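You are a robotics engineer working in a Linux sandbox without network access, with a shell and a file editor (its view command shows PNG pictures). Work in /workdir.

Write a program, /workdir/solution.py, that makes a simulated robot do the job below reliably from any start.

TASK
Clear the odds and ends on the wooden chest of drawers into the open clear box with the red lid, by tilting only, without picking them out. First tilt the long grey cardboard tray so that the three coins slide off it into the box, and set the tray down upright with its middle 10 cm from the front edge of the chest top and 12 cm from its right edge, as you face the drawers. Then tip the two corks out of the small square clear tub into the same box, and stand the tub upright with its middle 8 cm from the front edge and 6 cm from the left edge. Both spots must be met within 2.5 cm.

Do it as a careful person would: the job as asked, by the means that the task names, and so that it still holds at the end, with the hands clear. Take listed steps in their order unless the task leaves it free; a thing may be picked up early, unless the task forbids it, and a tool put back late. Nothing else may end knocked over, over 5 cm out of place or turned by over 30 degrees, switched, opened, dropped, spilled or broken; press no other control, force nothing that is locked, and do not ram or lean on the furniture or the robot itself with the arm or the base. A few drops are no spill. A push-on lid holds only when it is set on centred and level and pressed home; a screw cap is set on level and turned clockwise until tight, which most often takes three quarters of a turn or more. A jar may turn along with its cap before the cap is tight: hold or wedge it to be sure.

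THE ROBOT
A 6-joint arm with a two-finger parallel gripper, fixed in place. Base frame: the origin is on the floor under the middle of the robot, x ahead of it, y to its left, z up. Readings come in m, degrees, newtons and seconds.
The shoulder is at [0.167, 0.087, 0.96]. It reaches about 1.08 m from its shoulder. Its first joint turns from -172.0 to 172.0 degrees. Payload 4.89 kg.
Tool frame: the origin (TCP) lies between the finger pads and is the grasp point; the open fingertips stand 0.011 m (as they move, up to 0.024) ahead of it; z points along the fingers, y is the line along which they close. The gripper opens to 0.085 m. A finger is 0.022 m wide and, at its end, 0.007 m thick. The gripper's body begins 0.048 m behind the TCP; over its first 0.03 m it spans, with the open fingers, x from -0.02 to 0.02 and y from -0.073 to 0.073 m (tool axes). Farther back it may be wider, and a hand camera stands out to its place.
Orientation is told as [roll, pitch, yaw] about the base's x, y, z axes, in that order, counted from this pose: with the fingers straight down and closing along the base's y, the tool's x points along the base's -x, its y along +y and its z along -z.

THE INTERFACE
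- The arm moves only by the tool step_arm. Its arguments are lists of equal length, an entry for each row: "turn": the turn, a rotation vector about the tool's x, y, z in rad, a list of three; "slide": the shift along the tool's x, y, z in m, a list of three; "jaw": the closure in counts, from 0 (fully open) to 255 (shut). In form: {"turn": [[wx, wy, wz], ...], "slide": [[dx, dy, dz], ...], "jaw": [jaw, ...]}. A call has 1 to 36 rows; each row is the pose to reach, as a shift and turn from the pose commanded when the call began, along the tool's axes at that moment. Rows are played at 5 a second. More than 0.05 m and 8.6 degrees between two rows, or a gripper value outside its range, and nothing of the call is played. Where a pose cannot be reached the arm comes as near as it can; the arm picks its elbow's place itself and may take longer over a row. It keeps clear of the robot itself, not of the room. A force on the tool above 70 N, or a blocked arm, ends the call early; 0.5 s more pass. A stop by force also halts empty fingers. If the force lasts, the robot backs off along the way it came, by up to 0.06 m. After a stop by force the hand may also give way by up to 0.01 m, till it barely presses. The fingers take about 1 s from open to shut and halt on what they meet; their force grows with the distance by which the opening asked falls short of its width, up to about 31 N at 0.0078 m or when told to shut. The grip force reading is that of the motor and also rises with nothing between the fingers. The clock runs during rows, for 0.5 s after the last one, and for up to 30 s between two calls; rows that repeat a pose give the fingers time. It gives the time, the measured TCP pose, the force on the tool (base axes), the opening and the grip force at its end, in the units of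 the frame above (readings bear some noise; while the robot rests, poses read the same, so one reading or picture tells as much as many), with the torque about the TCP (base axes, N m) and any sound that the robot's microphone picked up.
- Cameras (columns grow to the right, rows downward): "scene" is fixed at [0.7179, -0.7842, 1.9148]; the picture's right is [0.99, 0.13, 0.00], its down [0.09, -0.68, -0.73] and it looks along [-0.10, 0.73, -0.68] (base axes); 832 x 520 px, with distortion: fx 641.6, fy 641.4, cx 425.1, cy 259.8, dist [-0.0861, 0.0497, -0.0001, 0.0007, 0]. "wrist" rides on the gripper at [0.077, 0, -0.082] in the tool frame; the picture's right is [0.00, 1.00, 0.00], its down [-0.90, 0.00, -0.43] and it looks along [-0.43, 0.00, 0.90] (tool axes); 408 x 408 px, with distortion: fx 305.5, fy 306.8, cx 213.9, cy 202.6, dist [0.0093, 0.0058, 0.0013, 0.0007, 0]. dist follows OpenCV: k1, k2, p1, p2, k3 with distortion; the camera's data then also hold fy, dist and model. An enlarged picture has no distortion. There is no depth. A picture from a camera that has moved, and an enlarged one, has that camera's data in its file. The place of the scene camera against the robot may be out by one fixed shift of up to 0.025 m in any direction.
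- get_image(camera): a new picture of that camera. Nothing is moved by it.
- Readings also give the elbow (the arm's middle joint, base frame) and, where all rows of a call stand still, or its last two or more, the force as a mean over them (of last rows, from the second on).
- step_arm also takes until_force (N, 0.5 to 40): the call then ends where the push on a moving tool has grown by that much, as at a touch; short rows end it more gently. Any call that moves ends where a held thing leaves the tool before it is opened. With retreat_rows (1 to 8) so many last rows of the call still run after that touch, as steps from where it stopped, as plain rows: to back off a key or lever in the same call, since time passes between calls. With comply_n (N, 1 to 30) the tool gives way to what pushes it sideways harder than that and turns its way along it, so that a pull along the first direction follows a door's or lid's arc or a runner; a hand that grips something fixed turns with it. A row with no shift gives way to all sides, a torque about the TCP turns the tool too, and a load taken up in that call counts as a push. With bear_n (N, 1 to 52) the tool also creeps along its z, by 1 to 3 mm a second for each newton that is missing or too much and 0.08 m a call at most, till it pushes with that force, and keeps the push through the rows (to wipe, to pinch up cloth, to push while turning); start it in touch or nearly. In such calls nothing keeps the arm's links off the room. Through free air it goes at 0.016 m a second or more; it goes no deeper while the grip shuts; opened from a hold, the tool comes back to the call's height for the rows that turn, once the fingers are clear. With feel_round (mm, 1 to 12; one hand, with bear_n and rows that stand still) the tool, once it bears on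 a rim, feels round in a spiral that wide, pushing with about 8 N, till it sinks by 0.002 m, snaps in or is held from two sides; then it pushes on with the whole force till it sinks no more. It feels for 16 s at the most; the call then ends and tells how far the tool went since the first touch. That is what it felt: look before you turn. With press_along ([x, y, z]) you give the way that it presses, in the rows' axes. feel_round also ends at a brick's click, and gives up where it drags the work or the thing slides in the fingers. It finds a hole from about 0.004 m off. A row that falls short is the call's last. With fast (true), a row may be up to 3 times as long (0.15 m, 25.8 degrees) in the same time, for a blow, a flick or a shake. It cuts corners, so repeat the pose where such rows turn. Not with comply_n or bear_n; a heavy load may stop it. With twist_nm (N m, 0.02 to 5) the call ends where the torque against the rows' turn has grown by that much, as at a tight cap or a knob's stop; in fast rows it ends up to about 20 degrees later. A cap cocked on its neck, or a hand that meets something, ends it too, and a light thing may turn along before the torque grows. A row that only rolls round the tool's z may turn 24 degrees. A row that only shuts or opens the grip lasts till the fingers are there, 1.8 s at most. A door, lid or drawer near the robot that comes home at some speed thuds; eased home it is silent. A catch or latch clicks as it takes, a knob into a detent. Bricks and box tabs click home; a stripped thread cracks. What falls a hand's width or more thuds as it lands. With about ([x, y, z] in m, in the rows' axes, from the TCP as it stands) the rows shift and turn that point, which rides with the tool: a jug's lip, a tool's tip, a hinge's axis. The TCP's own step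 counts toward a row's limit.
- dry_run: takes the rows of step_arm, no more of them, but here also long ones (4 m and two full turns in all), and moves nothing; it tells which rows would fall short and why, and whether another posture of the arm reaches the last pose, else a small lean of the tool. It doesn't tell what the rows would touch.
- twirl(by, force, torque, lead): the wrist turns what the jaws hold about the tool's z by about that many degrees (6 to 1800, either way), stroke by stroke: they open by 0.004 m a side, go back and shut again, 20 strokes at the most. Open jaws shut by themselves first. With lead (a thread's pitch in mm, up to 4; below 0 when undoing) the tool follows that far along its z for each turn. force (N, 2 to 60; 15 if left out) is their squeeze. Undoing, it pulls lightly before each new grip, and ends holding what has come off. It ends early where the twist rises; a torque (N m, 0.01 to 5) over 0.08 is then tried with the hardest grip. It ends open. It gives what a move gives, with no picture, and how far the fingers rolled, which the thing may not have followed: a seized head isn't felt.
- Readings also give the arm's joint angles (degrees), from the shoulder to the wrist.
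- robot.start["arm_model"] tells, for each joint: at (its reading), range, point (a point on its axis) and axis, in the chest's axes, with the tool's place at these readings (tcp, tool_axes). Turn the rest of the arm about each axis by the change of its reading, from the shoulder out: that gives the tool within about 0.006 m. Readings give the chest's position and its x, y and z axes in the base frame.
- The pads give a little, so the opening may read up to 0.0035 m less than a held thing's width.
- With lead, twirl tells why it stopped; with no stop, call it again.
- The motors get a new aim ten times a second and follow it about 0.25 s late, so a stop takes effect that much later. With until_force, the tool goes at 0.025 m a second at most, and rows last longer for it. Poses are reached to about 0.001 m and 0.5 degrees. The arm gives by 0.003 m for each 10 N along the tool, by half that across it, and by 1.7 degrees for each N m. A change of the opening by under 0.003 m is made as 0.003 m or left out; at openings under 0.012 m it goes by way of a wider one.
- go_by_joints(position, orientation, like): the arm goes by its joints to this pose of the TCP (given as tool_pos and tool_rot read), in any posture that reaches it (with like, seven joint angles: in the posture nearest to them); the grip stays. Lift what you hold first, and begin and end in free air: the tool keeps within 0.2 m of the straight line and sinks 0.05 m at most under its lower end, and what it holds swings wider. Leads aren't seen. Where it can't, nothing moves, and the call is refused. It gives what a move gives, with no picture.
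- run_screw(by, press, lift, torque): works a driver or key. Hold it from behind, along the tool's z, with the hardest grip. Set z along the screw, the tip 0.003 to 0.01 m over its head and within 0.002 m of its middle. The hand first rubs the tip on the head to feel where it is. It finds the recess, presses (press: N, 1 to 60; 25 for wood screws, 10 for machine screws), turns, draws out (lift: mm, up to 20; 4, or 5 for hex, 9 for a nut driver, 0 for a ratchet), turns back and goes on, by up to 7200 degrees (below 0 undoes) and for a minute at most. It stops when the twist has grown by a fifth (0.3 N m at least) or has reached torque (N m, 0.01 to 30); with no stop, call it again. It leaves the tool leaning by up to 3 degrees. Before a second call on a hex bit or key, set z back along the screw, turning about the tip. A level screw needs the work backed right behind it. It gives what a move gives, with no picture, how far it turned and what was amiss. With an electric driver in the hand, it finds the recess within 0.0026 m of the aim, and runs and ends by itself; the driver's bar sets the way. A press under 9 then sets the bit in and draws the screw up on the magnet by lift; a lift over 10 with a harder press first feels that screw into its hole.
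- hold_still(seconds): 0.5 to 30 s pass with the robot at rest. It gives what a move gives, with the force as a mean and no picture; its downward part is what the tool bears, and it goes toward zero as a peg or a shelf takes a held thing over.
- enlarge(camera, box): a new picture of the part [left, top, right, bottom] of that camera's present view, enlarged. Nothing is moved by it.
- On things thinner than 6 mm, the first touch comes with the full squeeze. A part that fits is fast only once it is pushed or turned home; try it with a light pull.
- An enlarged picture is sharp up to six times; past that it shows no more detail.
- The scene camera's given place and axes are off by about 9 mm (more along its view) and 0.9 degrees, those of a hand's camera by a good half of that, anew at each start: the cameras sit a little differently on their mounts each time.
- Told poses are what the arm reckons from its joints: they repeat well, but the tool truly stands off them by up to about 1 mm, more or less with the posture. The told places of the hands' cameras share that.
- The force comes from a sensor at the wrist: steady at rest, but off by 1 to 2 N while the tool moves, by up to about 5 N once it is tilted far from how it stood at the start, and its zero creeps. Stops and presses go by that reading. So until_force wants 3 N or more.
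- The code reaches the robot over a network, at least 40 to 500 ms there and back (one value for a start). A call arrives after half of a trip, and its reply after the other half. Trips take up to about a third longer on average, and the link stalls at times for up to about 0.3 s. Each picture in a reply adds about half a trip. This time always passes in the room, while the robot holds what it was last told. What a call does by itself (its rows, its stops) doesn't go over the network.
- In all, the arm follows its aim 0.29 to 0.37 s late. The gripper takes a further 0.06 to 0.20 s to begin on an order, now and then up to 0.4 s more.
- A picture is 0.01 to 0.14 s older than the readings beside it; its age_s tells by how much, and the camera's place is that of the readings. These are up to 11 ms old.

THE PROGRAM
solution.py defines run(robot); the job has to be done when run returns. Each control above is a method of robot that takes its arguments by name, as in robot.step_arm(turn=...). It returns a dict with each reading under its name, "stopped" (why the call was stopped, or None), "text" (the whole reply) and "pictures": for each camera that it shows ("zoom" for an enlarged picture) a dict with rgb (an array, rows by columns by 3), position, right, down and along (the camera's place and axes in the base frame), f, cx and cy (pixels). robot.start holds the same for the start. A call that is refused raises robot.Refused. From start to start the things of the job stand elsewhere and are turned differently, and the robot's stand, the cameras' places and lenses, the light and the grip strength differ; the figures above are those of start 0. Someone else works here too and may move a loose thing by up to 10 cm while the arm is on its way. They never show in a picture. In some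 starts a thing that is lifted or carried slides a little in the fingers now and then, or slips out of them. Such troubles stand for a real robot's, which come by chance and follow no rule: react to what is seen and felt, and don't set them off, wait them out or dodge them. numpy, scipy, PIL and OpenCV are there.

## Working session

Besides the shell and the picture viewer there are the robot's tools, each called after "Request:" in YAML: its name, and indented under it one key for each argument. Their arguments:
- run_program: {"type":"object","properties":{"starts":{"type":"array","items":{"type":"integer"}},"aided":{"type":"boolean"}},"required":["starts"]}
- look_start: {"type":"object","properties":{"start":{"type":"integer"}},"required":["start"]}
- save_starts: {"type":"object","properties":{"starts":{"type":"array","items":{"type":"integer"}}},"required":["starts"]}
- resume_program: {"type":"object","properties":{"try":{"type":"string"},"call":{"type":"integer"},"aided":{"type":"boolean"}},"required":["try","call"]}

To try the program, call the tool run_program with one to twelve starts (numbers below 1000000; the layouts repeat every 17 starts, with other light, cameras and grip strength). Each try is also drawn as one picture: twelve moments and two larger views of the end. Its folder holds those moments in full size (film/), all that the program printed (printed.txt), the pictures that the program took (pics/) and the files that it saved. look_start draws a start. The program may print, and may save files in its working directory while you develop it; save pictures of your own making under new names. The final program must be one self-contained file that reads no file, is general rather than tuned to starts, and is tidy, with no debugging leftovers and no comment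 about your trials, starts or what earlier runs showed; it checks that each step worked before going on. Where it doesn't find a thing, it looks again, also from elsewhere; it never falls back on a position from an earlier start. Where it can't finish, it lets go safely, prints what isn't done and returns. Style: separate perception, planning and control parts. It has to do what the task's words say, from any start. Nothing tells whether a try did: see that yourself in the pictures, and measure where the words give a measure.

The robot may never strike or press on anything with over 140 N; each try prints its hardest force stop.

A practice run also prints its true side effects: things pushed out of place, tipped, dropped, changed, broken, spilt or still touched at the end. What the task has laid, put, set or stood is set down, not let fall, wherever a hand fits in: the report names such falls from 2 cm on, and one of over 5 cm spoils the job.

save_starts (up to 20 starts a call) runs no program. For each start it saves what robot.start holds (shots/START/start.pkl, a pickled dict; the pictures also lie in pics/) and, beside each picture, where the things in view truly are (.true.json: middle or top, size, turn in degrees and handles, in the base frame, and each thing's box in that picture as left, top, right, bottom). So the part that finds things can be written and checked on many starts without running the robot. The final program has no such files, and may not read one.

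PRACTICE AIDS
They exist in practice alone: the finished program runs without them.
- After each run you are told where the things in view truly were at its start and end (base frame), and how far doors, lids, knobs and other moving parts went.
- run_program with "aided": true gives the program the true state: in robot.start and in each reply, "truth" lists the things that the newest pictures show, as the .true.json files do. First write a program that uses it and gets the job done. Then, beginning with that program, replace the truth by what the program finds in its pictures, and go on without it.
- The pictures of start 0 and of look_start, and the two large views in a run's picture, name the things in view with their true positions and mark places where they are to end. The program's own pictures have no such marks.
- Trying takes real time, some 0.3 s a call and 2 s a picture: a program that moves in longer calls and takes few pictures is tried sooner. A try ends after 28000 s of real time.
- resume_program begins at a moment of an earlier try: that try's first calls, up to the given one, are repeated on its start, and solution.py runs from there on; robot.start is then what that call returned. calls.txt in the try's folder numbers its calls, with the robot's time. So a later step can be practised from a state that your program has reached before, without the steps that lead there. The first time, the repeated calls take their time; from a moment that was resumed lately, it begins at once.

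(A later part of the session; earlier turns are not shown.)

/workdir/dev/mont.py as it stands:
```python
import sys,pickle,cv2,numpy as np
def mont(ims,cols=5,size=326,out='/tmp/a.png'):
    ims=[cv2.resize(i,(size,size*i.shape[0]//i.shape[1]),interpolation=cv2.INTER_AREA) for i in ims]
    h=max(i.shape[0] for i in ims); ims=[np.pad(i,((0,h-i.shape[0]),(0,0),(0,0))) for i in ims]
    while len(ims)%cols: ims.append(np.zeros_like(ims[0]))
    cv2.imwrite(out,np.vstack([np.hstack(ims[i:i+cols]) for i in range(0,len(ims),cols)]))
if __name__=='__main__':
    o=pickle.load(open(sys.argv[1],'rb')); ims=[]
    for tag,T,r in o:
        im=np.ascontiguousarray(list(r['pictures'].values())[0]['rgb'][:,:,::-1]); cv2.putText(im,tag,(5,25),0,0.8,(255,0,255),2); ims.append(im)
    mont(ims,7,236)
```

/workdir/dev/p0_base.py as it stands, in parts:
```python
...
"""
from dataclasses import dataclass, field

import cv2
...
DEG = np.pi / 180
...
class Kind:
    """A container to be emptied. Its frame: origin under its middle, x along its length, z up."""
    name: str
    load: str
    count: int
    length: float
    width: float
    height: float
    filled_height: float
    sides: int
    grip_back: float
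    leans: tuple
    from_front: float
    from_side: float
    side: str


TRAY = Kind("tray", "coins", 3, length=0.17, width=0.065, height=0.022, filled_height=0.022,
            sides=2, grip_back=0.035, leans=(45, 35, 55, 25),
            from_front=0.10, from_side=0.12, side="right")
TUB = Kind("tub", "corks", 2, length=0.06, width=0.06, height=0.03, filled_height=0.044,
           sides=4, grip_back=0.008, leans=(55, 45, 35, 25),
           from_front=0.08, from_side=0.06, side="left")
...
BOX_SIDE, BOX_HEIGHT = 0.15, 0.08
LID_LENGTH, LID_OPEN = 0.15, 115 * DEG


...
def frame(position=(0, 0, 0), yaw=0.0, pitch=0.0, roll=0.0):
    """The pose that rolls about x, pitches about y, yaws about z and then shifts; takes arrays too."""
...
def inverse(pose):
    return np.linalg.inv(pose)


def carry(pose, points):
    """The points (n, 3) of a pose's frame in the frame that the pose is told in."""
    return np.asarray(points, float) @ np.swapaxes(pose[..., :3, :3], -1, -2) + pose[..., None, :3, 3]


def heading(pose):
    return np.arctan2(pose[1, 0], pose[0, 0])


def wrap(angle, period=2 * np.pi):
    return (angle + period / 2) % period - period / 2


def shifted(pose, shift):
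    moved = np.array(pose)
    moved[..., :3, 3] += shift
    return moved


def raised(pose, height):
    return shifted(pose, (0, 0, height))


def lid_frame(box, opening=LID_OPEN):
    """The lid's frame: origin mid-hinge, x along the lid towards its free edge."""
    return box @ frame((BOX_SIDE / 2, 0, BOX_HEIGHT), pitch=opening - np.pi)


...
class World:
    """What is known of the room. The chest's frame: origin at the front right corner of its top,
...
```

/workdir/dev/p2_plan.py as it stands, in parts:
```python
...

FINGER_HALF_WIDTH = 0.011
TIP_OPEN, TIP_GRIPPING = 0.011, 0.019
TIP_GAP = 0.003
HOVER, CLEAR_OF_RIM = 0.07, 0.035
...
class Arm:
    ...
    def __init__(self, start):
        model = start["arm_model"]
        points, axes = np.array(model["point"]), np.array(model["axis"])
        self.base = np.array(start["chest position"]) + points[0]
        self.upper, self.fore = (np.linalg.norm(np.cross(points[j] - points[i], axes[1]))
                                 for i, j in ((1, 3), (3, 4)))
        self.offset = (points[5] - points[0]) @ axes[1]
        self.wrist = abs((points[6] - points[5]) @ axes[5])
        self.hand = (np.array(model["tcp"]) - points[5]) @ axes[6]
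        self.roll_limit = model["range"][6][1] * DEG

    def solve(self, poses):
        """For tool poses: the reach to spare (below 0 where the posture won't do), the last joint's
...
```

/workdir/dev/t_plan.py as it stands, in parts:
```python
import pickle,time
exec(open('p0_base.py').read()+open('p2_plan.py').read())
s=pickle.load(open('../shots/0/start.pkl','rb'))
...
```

View /tmp/a.png

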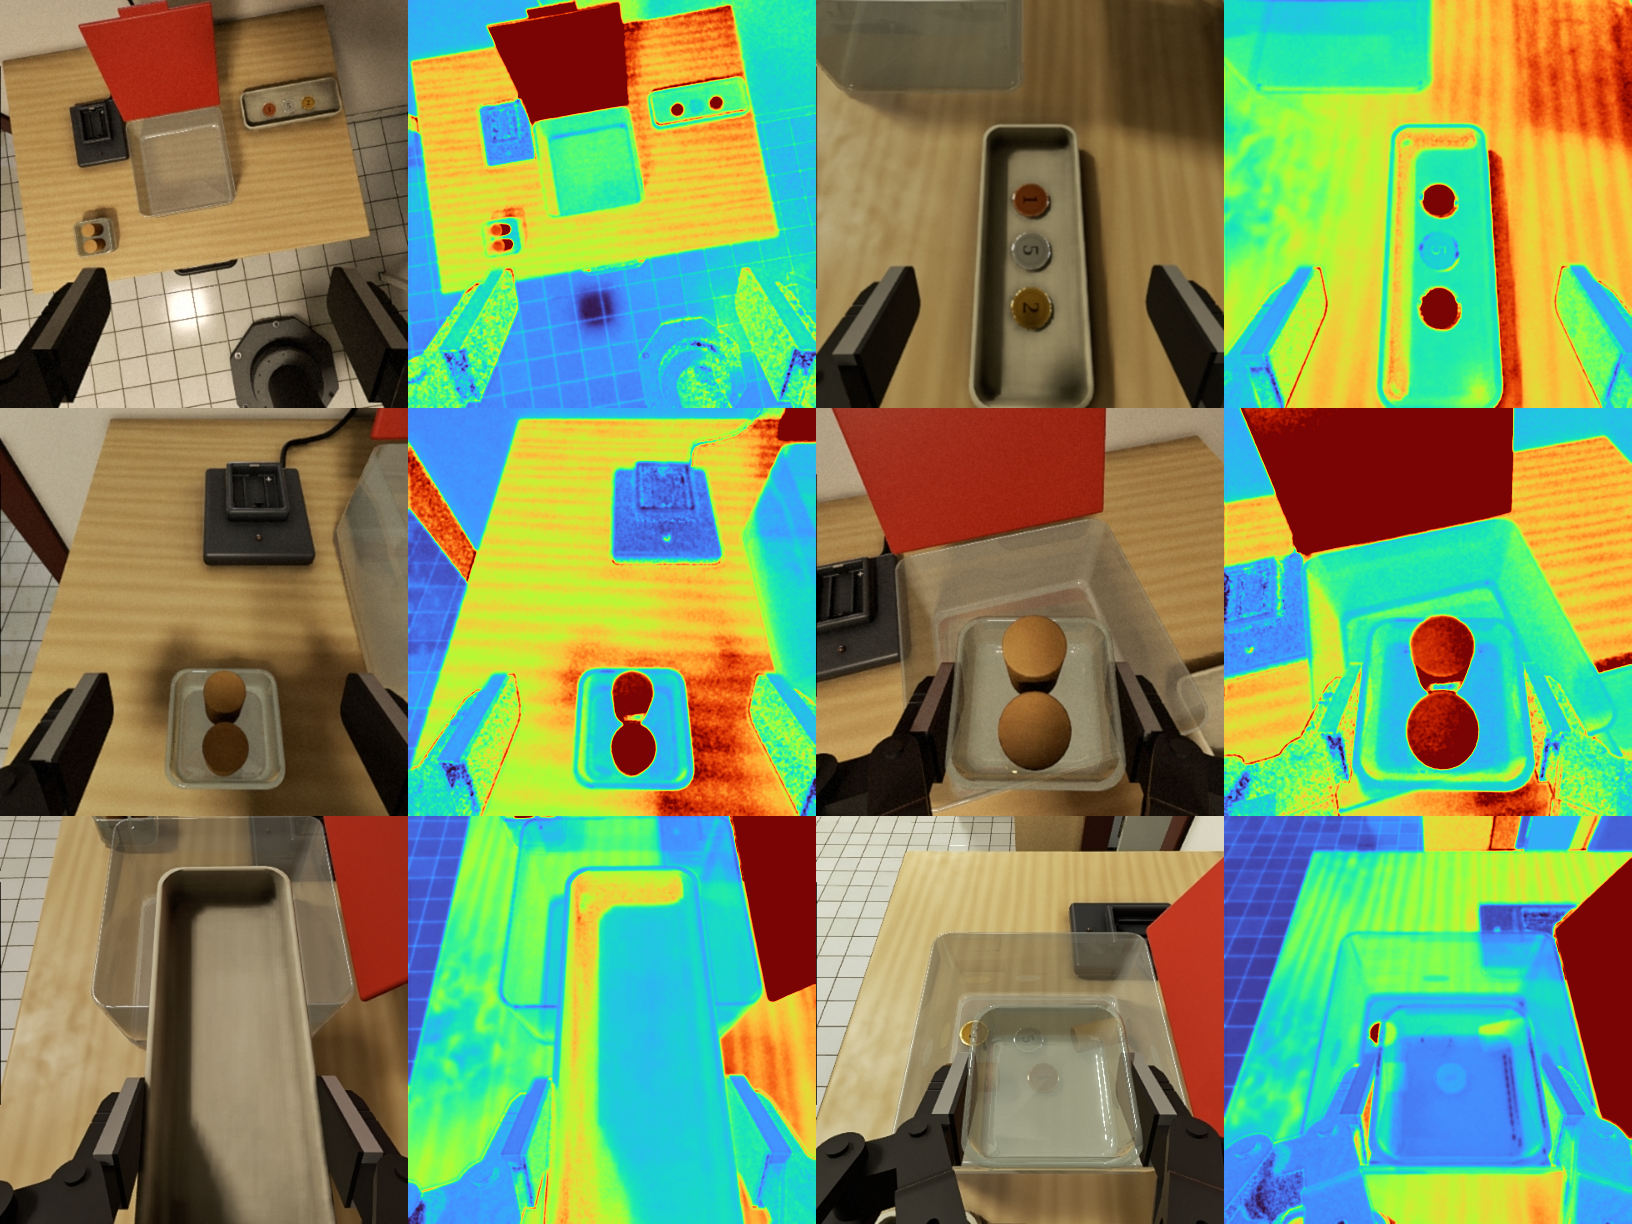

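```bash
cd /workdir/dev && cat > p1_see.py <<'EOF'

# ======================================================================================
# Perception: outlines of known shapes are matched to colour edges in the pictures
# ======================================================================================

CONTRAST = {"yellow": 0.2, "red": 0.5, "light": 0.5, "dark": 0.3}


class View:
    """A picture without distortion, its colour channels, and the pose of its camera."""

    def __init__(self, picture, correction=np.eye(4)):
        self.focus = np.array([picture["f"], picture.get("fy", picture["f"])])
        self.centre = np.array([picture["cx"], picture["cy"]])
        self.camera = frame(picture["position"])
        axes = np.stack([picture["right"], picture["down"], picture["along"]], 1)
        self.camera[:3, :3] = Rotation.from_matrix(axes).as_matrix()
        self.camera = self.camera @ correction
        rgb = np.asarray(picture["rgb"], np.float32)
        self.seen = np.pad(np.ones(np.subtract(rgb.shape[:2], 6), np.uint8), 3)
        if "dist" in picture:
            lens = np.array([[self.focus[0], 0, self.centre[0]], [0, self.focus[1], self.centre[1]], [0, 0, 1]])
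            rgb, self.seen = (cv2.undistort(image, lens, np.asarray(picture["dist"], float))
                              for image in (rgb, self.seen))
        red, green, blue = np.moveaxis(cv2.GaussianBlur(rgb, (0, 0), 0.7) + 8, 2, 0)
        light = np.log((red + green + blue) / 3)
        self.channels = {"yellow": np.log((red + green) / (2 * blue)), "red": np.log(red / green),
                         "light": light, "dark": -light}

    def moved(self, offset):
        """The same picture with its camera offset in its own frame."""
        other = copy(self)
        other.camera = self.camera @ offset
        return other

    def without(self, *solids):
        """The same picture with what lies behind these convex sets of points counted as unseen."""
        other = copy(self)
        other.seen = self.seen.copy()
        for points in solids:
            pixels = np.clip(self.project(points), -5000, 5000).astype(np.int32)
            cv2.fillConvexPoly(other.seen, cv2.convexHull(pixels), 0)
        return other

    def project(self, points):
        local = (points - self.camera[:3, 3]) @ self.camera[:3, :3]
        return local[..., :2] / np.maximum(local[..., 2:], 1e-3) * self.focus + self.centre

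    def ray(self, pixel):
        return self.camera[:3, :3] @ np.append((pixel - self.centre) / self.focus, 1)

    def lowest(self, channel, radius):
        """A channel with each pixel replaced by the lowest value around it."""
        if (channel, radius) not in self.channels:
            disc = cv2.getStructuringElement(cv2.MORPH_ELLIPSE, (2 * radius + 1,) * 2)
            self.channels[channel, radius] = cv2.erode(self.channels[channel], disc)
        return self.channels[channel, radius]

    def flat(self, pose, low, high, step):
        """Pixels of a grid on the pose's x-y plane; rows run along x."""
        grid = np.mgrid[low[0]:high[0]:step, low[1]:high[1]:step]
        points = np.stack([grid[0], grid[1], 0 * grid[0]], -1)
        return self.project(points @ pose[:3, :3].T + pose[:3, 3])


def read(image, pixels, order=0):
    """An image's values at pixels (..., 2); zero outside it."""
    return ndimage.map_coordinates(image, [pixels[..., 1], pixels[..., 0]], order=order)


@dataclass
class Edges:
    """Points on a model's edges. The channel rises across them in the direction `across`.
    A point with `facing` 1 or -1 is an outline only where `across` points to or from the camera."""
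    channel: str
    points: np.ndarray
    along: np.ndarray
    across: np.ndarray
    facing: np.ndarray

    @staticmethod
    def lines(channel, *lines):
        """From lines given as (start, end, across, number of points)."""
        rows = [(start + share * np.subtract(end, start), np.subtract(end, start), across)
                for start, end, across, count in lines for share in (np.arange(count) + 0.5) / count]
        points, along, across = np.array(rows, float).transpose(1, 0, 2)
        return Edges(channel, points, along, across, np.zeros(len(points)))

    @staticmethod
    def ring(channel, length, width, corner, z, spacing, inward=False):
        """From the straight sides of a rectangle with round corners."""
        lines = []
        for x, y in ((1, 0), (0, 1), (-1, 0), (0, -1)):
            middle = np.array([x * length / 2, y * width / 2, z])
            half = np.array([-y * (length / 2 - corner), x * (width / 2 - corner), 0])
            lines.append((middle - half, middle + half, (-x, -y, 0) if inward else (x, y, 0),
                          max(5, int(2 * np.linalg.norm(half) / spacing))))
        return Edges.lines(channel, *lines)

    @staticmethod
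    def silhouette(channel, length, width, corner, height, spacing):
        """The outline of an upright block as it is seen from above."""
        foot, rim = (Edges.ring(channel, length, width, corner, z, spacing) for z in (0, height))
        return Edges(channel, np.vstack([foot.points, rim.points]), np.tile(foot.along, (2, 1)),
                     np.tile(foot.across, (2, 1)), np.repeat([1, -1], len(foot.points)))

    def place(self, view, poses):
        """For the model at these poses: the points' pixels, their normals, and which are on the outline."""
        turn = np.swapaxes(poses[..., :3, :3], -1, -2)
        points, across = carry(poses, self.points), self.across @ turn
        pixels = view.project(points)
        along = view.project(points + 1e-3 * self.along @ turn) - pixels
        normals = along[..., ::-1] * (1, -1) / (np.linalg.norm(along, axis=-1, keepdims=True) + 1e-12)
        normals *= np.sign(np.sum((view.project(points + 1e-3 * across) - pixels) * normals, -1, keepdims=True))
        return pixels, normals, self.facing * np.sum(across * (view.camera[:3, 3] - points), -1) >= 0


def agreement(view, poses, model, tolerance):
    """For each pose, the share of the model's outline that has its edge within the tolerance."""
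    distance = np.linalg.norm(poses[:, :3, 3].mean(0) - view.camera[:3, 3])
    radius = max(1, round(tolerance * view.focus[0] / max(distance, 0.1)))
    found = count = 0
    for edges in model:
        pixels, normals, shown = edges.place(view, poses)
        beside = pixels + (2 * radius + 1.5) * normals
        image = view.lowest(edges.channel, radius)
        rise = np.clip((read(image, beside) - read(image, pixels)) / CONTRAST[edges.channel], -0.5, 1)
        found += np.sum(rise * shown * read(view.seen, pixels) * read(view.seen, beside), -1)
        count += shown.sum(-1)
    return found / count


def search(views, model, pose_for, low, high, steps, tolerance):
    """The parameters between low and high whose pose agrees best with the views: a grid,
    then finer grids round its best points."""
    steps = np.array(steps, float)
    grid = np.array(list(product(*(np.arange(a, b + step / 2, step) for a, b, step in zip(low, high, steps)))))
    around = np.array(list(product((-1, 0, 1), repeat=len(steps))))
    for _ in range(3):
        scores = np.concatenate([sum(agreement(view, pose_for(part), model, tolerance) for view in views)
                                 for part in np.array_split(grid, len(grid) // 4000 + 1)])
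        best = grid[np.argsort(-scores)[:40]]
        steps, tolerance = steps / 2, tolerance / 2
        grid = np.unique((best[:, None] + around * steps).reshape(-1, len(steps)).round(6), axis=0)
    return best[0]


def nearest_edges(view, pose, edges, reach):
    """For each outline point: its pixel, its normal, the offset along that to the picture's edge,
    and that edge's strength (0 to 1; NaN where the point isn't seen)."""
    pixels, normals, shown = edges.place(view, pose)
    offsets = np.arange(-reach - 1, reach + 1.1, 0.5)
    line = pixels[:, None] + offsets[:, None] * normals[:, None]
    profile = read(view.channels[edges.channel], line, 1)
    slope, offsets = (profile[:, 2:] - profile[:, :-2]), offsets[1:-1]
    peak = np.argmax((slope * np.exp(-(offsets / reach) ** 2))[:, 1:-1], 1) + 1
    before, top, after = (slope[np.arange(len(peak)), peak + step] for step in (-1, 0, 1))
    offset = offsets[peak] + np.clip(0.25 * (after - before) / np.maximum(2 * top - before - after, 1e-6), -1, 1)
    strength = np.clip(top / (0.3 * CONTRAST[edges.channel]), 0, 1)
    return pixels, normals, offset, np.where(shown & read(view.seen, line).all(1), strength, np.nan)


def snap(scene_for, start, spread, reaches=(5, 4, 3, 2, 2)):
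    """Refines parameters so that the outlines lie on the pictures' edges. scene_for(parameters) lists
    (view, pose, model); spread tells how far each parameter may be off."""
    start, spread = np.array(start, float), np.array(spread, float)

    def parts(values):
        return [(view, pose, edges) for view, pose, model in scene_for(values) for edges in model]

    def pixels_for(values):
        return np.vstack([view.project(carry(pose, edges.points)) for view, pose, edges in parts(values)])

    change = np.zeros(len(start))
    for reach in reaches:
        values = start + change * spread
        pixels, normals, offsets, strengths = map(
            np.concatenate, zip(*(nearest_edges(*part, reach) for part in parts(values))))
        slopes = np.stack([np.sum((pixels_for(values + 0.01 * row) - pixels) * normals, 1) / 0.01
                           for row in np.diag(spread)], 1)
        step = np.zeros(len(start))
        for _ in range(5):
            weights = np.nan_to_num(strengths) ** 2 / (1 + ((offsets - slopes @ step) / (0.3 * reach)) ** 2) ** 2
            step = np.linalg.solve(slopes.T * weights @ slopes + np.eye(len(start)),
                                   slopes.T * weights @ offsets - change)
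        change += step
    return start + change * spread


def support(view, pose, model):
    """(share of the outline that is in sight, share of that which lies on an edge)."""
    offsets, strengths = (np.concatenate(column) for column in
                          list(zip(*(nearest_edges(view, pose, edges, 2.5) for edges in model)))[2:])
    in_sight = np.isfinite(strengths)
    total = sum(edges.place(view, pose)[2].sum() for edges in model)
    return in_sight.sum() / total, np.sum((strengths > 0.45) & (abs(offsets) < 1.6)) / max(in_sight.sum(), 1)


def corners(low, high):
    return np.array(list(product(*zip(low, high))), float)


def offset_frame(values):
    return frame(values[:3], values[5], values[4], values[3])


def finger_model(opening):
    """The edges of the fully open finger pads in the tool frame."""
    lines = []
    for side in (-1, 1):
        y, x, tip = side * opening / 2, FINGER_HALF_WIDTH, TIP_OPEN
        lines += [((-x, y, tip - 0.002), (-x, y, tip - 0.018), (-1, 0, 0), 12),
                  ((-x + 0.002, y, tip), (x - 0.002, y, tip), (0, 0, 1), 12),
                  ((x, y + side * 0.001, tip), (x, y + side * 0.005, tip), (0, 0, 1), 5),
                  ((x, y, tip - 0.002), (x, y, tip - 0.03), (0, side, 0), 12)]
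    return [Edges.lines("light", *lines)]


def finger_solids(tool, opening):
    """Blocks that hold all of the hand that its camera sees."""
    half = opening / 2
    tip = np.interp(opening, (0, 0.06, 0.085), (0.026, 0.022, 0.013))
    blocks = [corners((-0.012, half - 0.001, -0.03), (0.012, half + 0.015, tip)),
              corners((-0.02, half - 0.006, -0.06), (0.02, 0.075, tip - 0.037))]
    return [carry(tool, block * (1, side, 1)) for block in blocks for side in (-1, 1)]


def container_model(kind):
    model = [Edges.silhouette("yellow", kind.length, kind.width, 0.011, kind.height, 0.012)]
    if kind.opaque:
        model.append(Edges.ring("dark", kind.length - 0.006, kind.width - 0.006, 0.009, kind.height, 0.012, inward=True))
    return model


def container_solid(kind, pose, margin=0.0):
    half = np.array([kind.length, kind.width]) / 2 + margin
    return carry(pose, corners((*-half, 0), (*half, kind.filled_height + margin)))


def lid_model():
    """The outline of the open lid's inner face in the box's frame, without its tab."""
    half, near, far = LID_WIDTH / 2, LID_NEAR, LID_LENGTH
    lines = [((near, -half + 0.01, 0), (near, half - 0.01, 0), (1, 0, 0), 12)]
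    for side in (-1, 1):
        lines += [((near + 0.01, side * half, 0), (far - 0.01, side * half, 0), (0, -side, 0), 12),
                  ((far, side * 0.032, 0), (far, side * (half - 0.005), 0), (-1, 0, 0), 6)]
    edges, lid = Edges.lines("red", *lines), lid_frame(np.eye(4))
    return [Edges("red", carry(lid, edges.points), edges.along @ lid[:3, :3].T,
                  edges.across @ lid[:3, :3].T, edges.facing)]


def box_model():
    return lid_model() + [Edges.silhouette("yellow", BOX_SIDE, BOX_SIDE, 0.015, BOX_HEIGHT, 0.015)]


def box_solids(box, margin=0.0):
    half = BOX_SIDE / 2 + margin
    return [carry(box, corners((-half, -half, 0), (half, half, BOX_HEIGHT))),
            carry(lid_frame(box), corners((0, -half, -0.004), (LID_LENGTH + 0.012 + margin, half, 0.004)))]


def chest_model(depth, width):
    edges = Edges.ring("yellow", 0.42, 0.6, 0.01, 0, 0.012, inward=True)
    edges.points = (edges.points / (0.42, 0.6, 1) + (0.5, 0.5, 0)) * (depth, width, 1)
    return [edges]


def calibrate_on_fingers(view, tool, opening):
    """The camera's offset from its told pose, as far as the open fingers in its picture tell it."""
    model = finger_model(opening)
    shift = search([view], model, lambda shifts: shifted(np.tile(tool, (len(shifts), 1, 1)), -shifts @ view.camera[:3, :3].T),
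                   (-0.014, -0.014, -0.02), (0.014, 0.014, 0.02), (0.002, 0.002, 0.004), 0.0016)
    return snap(lambda values: [(view.moved(offset_frame(values)), tool, model)],
                (*shift, 0, 0, 0), (0.002, 0.002, 0.004) + (0.5 * DEG,) * 3)


def find_lid(view):
    """The box's pose from its red lid alone, at any height, or None."""
    bright_red = (view.channels["red"] > 0.85) & (view.channels["light"] > np.median(view.channels["light"]) - 1.1)
    labels, count = ndimage.label(ndimage.binary_opening(bright_red & (view.seen > 0), iterations=2))
    areas = ndimage.sum(bright_red, labels, np.arange(1, count + 1))
    model, found = lid_model(), []
    middle = carry(lid_frame(np.eye(4)), [(LID_LENGTH / 2, 0, 0)])[0]
    for index in np.argsort(-areas)[:3]:
        if areas[index] < 300:
            break
        pixels = np.argwhere(labels == index + 1)[:, ::-1]
        size = max(cv2.minAreaRect(pixels.astype(np.float32))[1])
        distance = 1.1 * view.focus[0] * LID_LENGTH / size
        ray = view.ray(pixels.mean(0))

        def pose_for(values):
            places = view.camera[:3, 3] + values[..., 2:3] * ray + values[..., :2] @ view.camera[:3, :2].T
            return frame(places, values[..., 3]) @ frame(-middle)

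        rough = search([view], model, pose_for, (-0.03, -0.03, 0.7 * distance, 0), (0.03, 0.03, 1.3 * distance, 350 * DEG),
                       (0.015, 0.015, 0.1 * distance, 10 * DEG), 0.012)
        box = pose_for(snap(lambda values: [(view, pose_for(values), model)], rough, (0.01, 0.01, 0.05, 0.1)))
        in_sight, on_edge = support(view, box, model)
        if in_sight > 0.55 and on_edge > 0.6:
            found.append((in_sight * on_edge, box))
    return max(found, key=lambda option: option[0])[1] if found else None


def wood_level(view, box):
    """The yellowness of the chest top, from a ring round the box."""
    ring = Edges.ring("yellow", BOX_SIDE + 0.08, BOX_SIDE + 0.08, 0, 0, 0.005).points
    pixels = view.project(carry(box, ring))
    values = read(view.channels["yellow"], pixels)[read(view.without(*box_solids(box)).seen, pixels) > 0]
    return np.percentile(values, 60) if len(values) else None


def rough_chest(views, box, robot_base):
    """(x, y, heading, depth, width) of the wooden top that the box stands on, or None."""
    step, reach = 0.004, 0.7
    plane = frame(box[:3, 3])
    votes = 0
    for view in views:
        level = wood_level(view, box)
        if level is not None:
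            pixels = view.flat(plane, (-reach, -reach), (reach, reach), step)
            wood = (read(view.channels["yellow"], pixels) > level - 0.2) & (read(view.channels["red"], pixels) < 0.55)
            votes = votes + np.where(wood, 1, -1) * read(view.without(*box_solids(box)).seen, pixels)
    labels, count = ndimage.label(ndimage.binary_opening(np.asarray(votes) > 0, iterations=3))
    if count == 0:
        return None
    areas = np.bincount(labels.ravel())[1:]
    cells = np.argwhere(np.isin(labels, 1 + np.flatnonzero(areas > 0.25 * areas.max())))
    outline = cv2.boxPoints(cv2.minAreaRect(cells.astype(np.float32))) * step - reach + box[:2, 3]
    sides = np.roll(outline, -1, 0) - outline
    away = outline.mean(0) - robot_base[:2]
    back = max(sides, key=lambda side: side @ away / np.linalg.norm(side))
    yaw = np.arctan2(back[1], back[0])
    local = outline @ frame(yaw=yaw)[:2, :2]
    return (*(frame(yaw=yaw)[:2, :2] @ local.min(0)), yaw, *np.ptp(local, axis=0))


def measure_chest(views, tools, opening, box, offset, robot_base):
    """Fits the chest's top and the camera's offset to views from above, which are given with the
    camera as told. Returns (World, offset), or None if the top's edges aren't all found."""
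    def unhidden(view, tool):
        hiding = finger_solids(tool, opening) + box_solids(box, 0.004)
        return view.moved(offset_frame(offset)).without(*hiding)

    clear = [unhidden(view, tool) for view, tool in zip(views, tools)]
    rough = rough_chest(clear, box, robot_base)
    if rough is None:
        return None
    fingers, lid, undo = finger_model(opening), lid_model(), inverse(offset_frame(offset))

    def scene_for(values):
        moved, (top, x, y, yaw, depth, width), (box_x, box_y, box_yaw) = offset_frame(values), values[6:12], values[12:]
        scene = [(view.moved(undo @ moved), frame((x, y, top), yaw), chest_model(depth, width)) for view in clear]
        scene += [(view.moved(moved), tool, fingers) for view, tool in zip(views, tools)]
        return scene + [(views[-1].moved(moved), frame((box_x, box_y, top), box_yaw), lid)]

    values = snap(scene_for, (*offset, box[2, 3], *rough, box[0, 3], box[1, 3], heading(box)),
                  (0.003,) * 3 + (0.6 * DEG,) * 3 + (0.02, 0.02, 0.02, 0.05, 0.02, 0.02, 0.01, 0.01, 0.05),
                  (7, 5, 4, 3, 2, 2))
    strengths = np.array([nearest_edges(view, pose, model[0], 2)[3] for view, pose, model in scene_for(values)[:len(views)]])
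    on_edge, across = (strengths > 0.45).any(0), chest_model(1, 1)[0].across
    if min(on_edge[across @ side > 0.5].mean() for side in ((1, 0, 0), (0, 1, 0), (0, -1, 0))) < 0.35:
        return None
    top, x, y, yaw, depth, width, box_x, box_y, box_yaw = values[6:]
    return World(frame((x, y, top), yaw), width, depth, frame((box_x, box_y, top), box_yaw)), values[:6]


def standing(world, values):
    """Poses on the chest top for (x, y, heading) in the chest's frame."""
    values = np.asarray(values)
    return world.chest @ frame(values * (1, 1, 0), values[..., 2])


def on_chest(world, pose):
    local = inverse(world.chest) @ pose
    return np.array([local[0, 3], local[1, 3], heading(local)])


def locate(views, world, model, low, high, size, lift=1e-4):
    """The pose on the chest top, between low and high (x, y, heading), that fits a model best.
    `lift` is how far the top's height may be off."""
    rough = search(views, model, lambda values: standing(world, values), low, high, (0.012, 0.012, 0.03 / size), 0.009)

    def pose_for(values):
        return raised(standing(world, values[:3]), values[3])

    return pose_for(snap(lambda values: [(view, pose_for(values), model) for view in views],
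                         (*rough, 0), (0.01, 0.01, 0.1, lift)))


def find_container(view, world, kind, near=None, lift=1e-4):
    """A container that stands on the chest, anywhere or close to the pose `near`; None if it isn't seen."""
    others = [container_solid(other, pose, 0.002) for other, pose in world.things.items() if other is not kind]
    view = view.without(*box_solids(world.box, 0.002), *others)
    if near is None:
        low, high = (0.01, 0.01, 0), (world.depth, world.width, 2 * np.pi / kind.sides)
    else:
        low, high = (on_chest(world, near) + sign * np.array([0.024, 0.024, 0.2]) for sign in (-1, 1))
    model = container_model(kind)
    pose = locate([view], world, model, low, high, kind.length, lift)
    in_sight, on_edge = support(view, pose, model)
    return pose if in_sight > 0.45 and on_edge > 0.6 else None

EOF
python3 - <<'EOF'
s=open('p0_base.py').read()
s=s.replace("from dataclasses import dataclass, field\n","from copy import copy\nfrom dataclasses import dataclass, field\nfrom itertools import product\n")
s=s.replace("    sides: int\n","    sides: int\n    opaque: bool\n").replace("sides=2, ","sides=2, opaque=True, ").replace("sides=4, ","sides=4, opaque=False, ")
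s=s.replace("LID_LENGTH, LID_OPEN = 0.15, 115 * DEG\n","LID_NEAR, LID_LENGTH, LID_WIDTH, LID_OPEN = 0.0, 0.15, 0.15, 115 * DEG\n\nFINGER_HALF_WIDTH = 0.011\nTIP_OPEN, TIP_GRIPPING = 0.011, 0.019\n")
open('p0_base.py','w').write(s)
s=open('p2_plan.py').read()
s=s.replace("FINGER_HALF_WIDTH = 0.011\nTIP_OPEN, TIP_GRIPPING = 0.011, 0.019\n","")
open('p2_plan.py','w').write(s)
EOF
cat > lib.py <<'EOF'
import pickle,time,json,glob,sys
exec(open('/workdir/dev/p0_base.py').read()+open('/workdir/dev/p1_see.py').read()+open('/workdir/dev/p2_plan.py').read())
from mont import mont
def shots(run,s): return pickle.load(open(f'/workdir/runs/{run}_start{s}/shots.pkl','rb'))
def pic(x): return list(x[2]['pictures'].values())[0]
def truth(x,name):
    t=[t for t in x[2]['truth'] if t['name']==name]; return t[0] if t else None
def tpose(t,dyaw=0): return frame([*t['centre'][:2],t['foot_top_z'][0]],t['yaw']*DEG+dyaw)
def draw(p,parts,scale=2):
    im=p['rgb']
    if 'dist' in p: im=cv2.undistort(im,np.array([[p['f'],0,p['cx']],[0,p['fy'],p['cy']],[0,0,1]]),np.array(p['dist']))
    im=np.ascontiguousarray(cv2.resize(im,None,fx=scale,fy=scale,interpolation=cv2.INTER_CUBIC)[:,:,::-1])
    for view,pose,model in parts:
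        if pose is None: continue
        for e in model:
            px,n,off,st=nearest_edges(view,pose,e,2.5); sh=e.place(view,pose)[2]
            for q,o,s,v in zip(px,off,st,sh):
                if v: cv2.circle(im,tuple(np.clip(((q+.5)*scale-.5)*16,-1e5,1e5).astype(int)),24,(255,0,0) if np.isnan(s) else (0,255,0) if s>.45 and abs(o)<1.6 else (255,0,255),-1,cv2.LINE_AA,4)
    return im
BASE=np.array([0.06,0,0.96])
EOF
cat > t_survey.py <<'EOF'
from lib import *
np.set_printoptions(precision=1,suppress=True,linewidth=200)
ims=[]
for s in range(3,11):
    o=shots('009',s); t0=time.time()
    vs=[View(pic(x)) for x in o[:2]]; tools=[x[1] for x in o[:2]]
    off=calibrate_on_fingers(vs[1],tools[1],0.0852); t1=time.time()
    box=find_lid(vs[1].moved(offset_frame(off))); t2=time.time()
    tb=tpose(truth(o[0],'leftovers box'),np.pi/2)
    if box is None: print(s,'no lid'); continue
    w,off2=measure_chest(vs,tools,0.0852,box,off,BASE); t3=time.time()
    sc=np.array([1e3]*3+[1/DEG]*3)
    print(s,'off',off*sc,off2*sc,'lid',(box-tb)[:3,3]*1e3,(w.box-tb)[:3,3]*1e3,round(heading(w.box)/DEG,1),'chest',(w.chest[:3,3]-tb[:3,3]-[-.17,-.3,0])*1e3,round(heading(w.chest)/DEG,1),round(w.width*1e3),round(w.depth*1e3))
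    v=vs[1].moved(offset_frame(off2)); vv=v.without(*finger_solids(tools[1],0.0852))
    for kind,n in((TRAY,'egg tray'),(TUB,'small tub')):
        p=find_container(vv,w,kind)
        if p is not None: w.things[kind]=p; print('    ',kind.name,(p-tpose(truth(o[1],n)))[:3,3]*1e3,round(wrap(heading(p),np.pi/2)/DEG,1),np.array(support(vv,p,container_model(kind)))*100,end='')
        else: print('   none',end='')
    print('  t',np.diff([t0,t1,t2,t3,time.time()]))
    ims.append(draw(pic(o[1]),[(v,tools[1],finger_model(0.0852)),(vv,w.chest,chest_model(w.depth,w.width)),(v,w.box,box_model())]+[(vv,p,container_model(k)) for k,p in w.things.items()]))
mont(ims[1:3],2,816)
EOF
python3 t_survey.py
```

```text
3 off [-4.1  0.5  5.7 -0.  -0.  -0.1] [-4.3  2.7  5.6  0.6  0.  -0.1] lid [ 0.5  1.2 -4. ] [ 3.2 -0.5 -2.7] 0.0 chest [ 2.2 -0.5 -2.7] 0.0 598 426
     tray [ 3.3 -0.6 -2.7] 0.1 [100.   86.8]   none  t [0.3 0.3 0.2 2.1]
4 off [-1.7 -1.2 -0.4 -0.1 -0.2 -0.3] [-1.4  0.1 -0.6  0.5 -0.2  0.2] lid [-1.4  3.6 -3.4] [ 1.9  1.4 -2. ] 0.1 chest [ 2.3  1.  -2. ] 0.3 598 462
     tray [ 2.1  1.4 -2. ] 0.2 [100.   94.1]   none  t [0.2 0.3 0.2 2.2]
5 off [-6.6  5.3 -3.4 -0.1 -0.1 -0.2] [-6.7  5.5 -3.5  0.1 -0.1 -0.1] lid [ 1.2 -1.1 -2.3] [ 2.1 -1.  -1.6] 0.2 chest [ 2.6 -1.6 -1.6] 0.2 597 472
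     tray [ 2.9 -1.  -1.6] 0.6 [100.   91.2]     tub [-0.2 -0.5 -1.6] 3.9 [100. 100.]  t [0.2 0.3 0.2 2.2]Traceback (most recent call last):
  File "/workdir/dev/t_survey.py", line 11, in <module>
    w,off2=measure_chest(vs,tools,0.0852,box,off,BASE); t3=time.time()
    ^^^^^^
TypeError: cannot unpack non-iterable NoneType object
```

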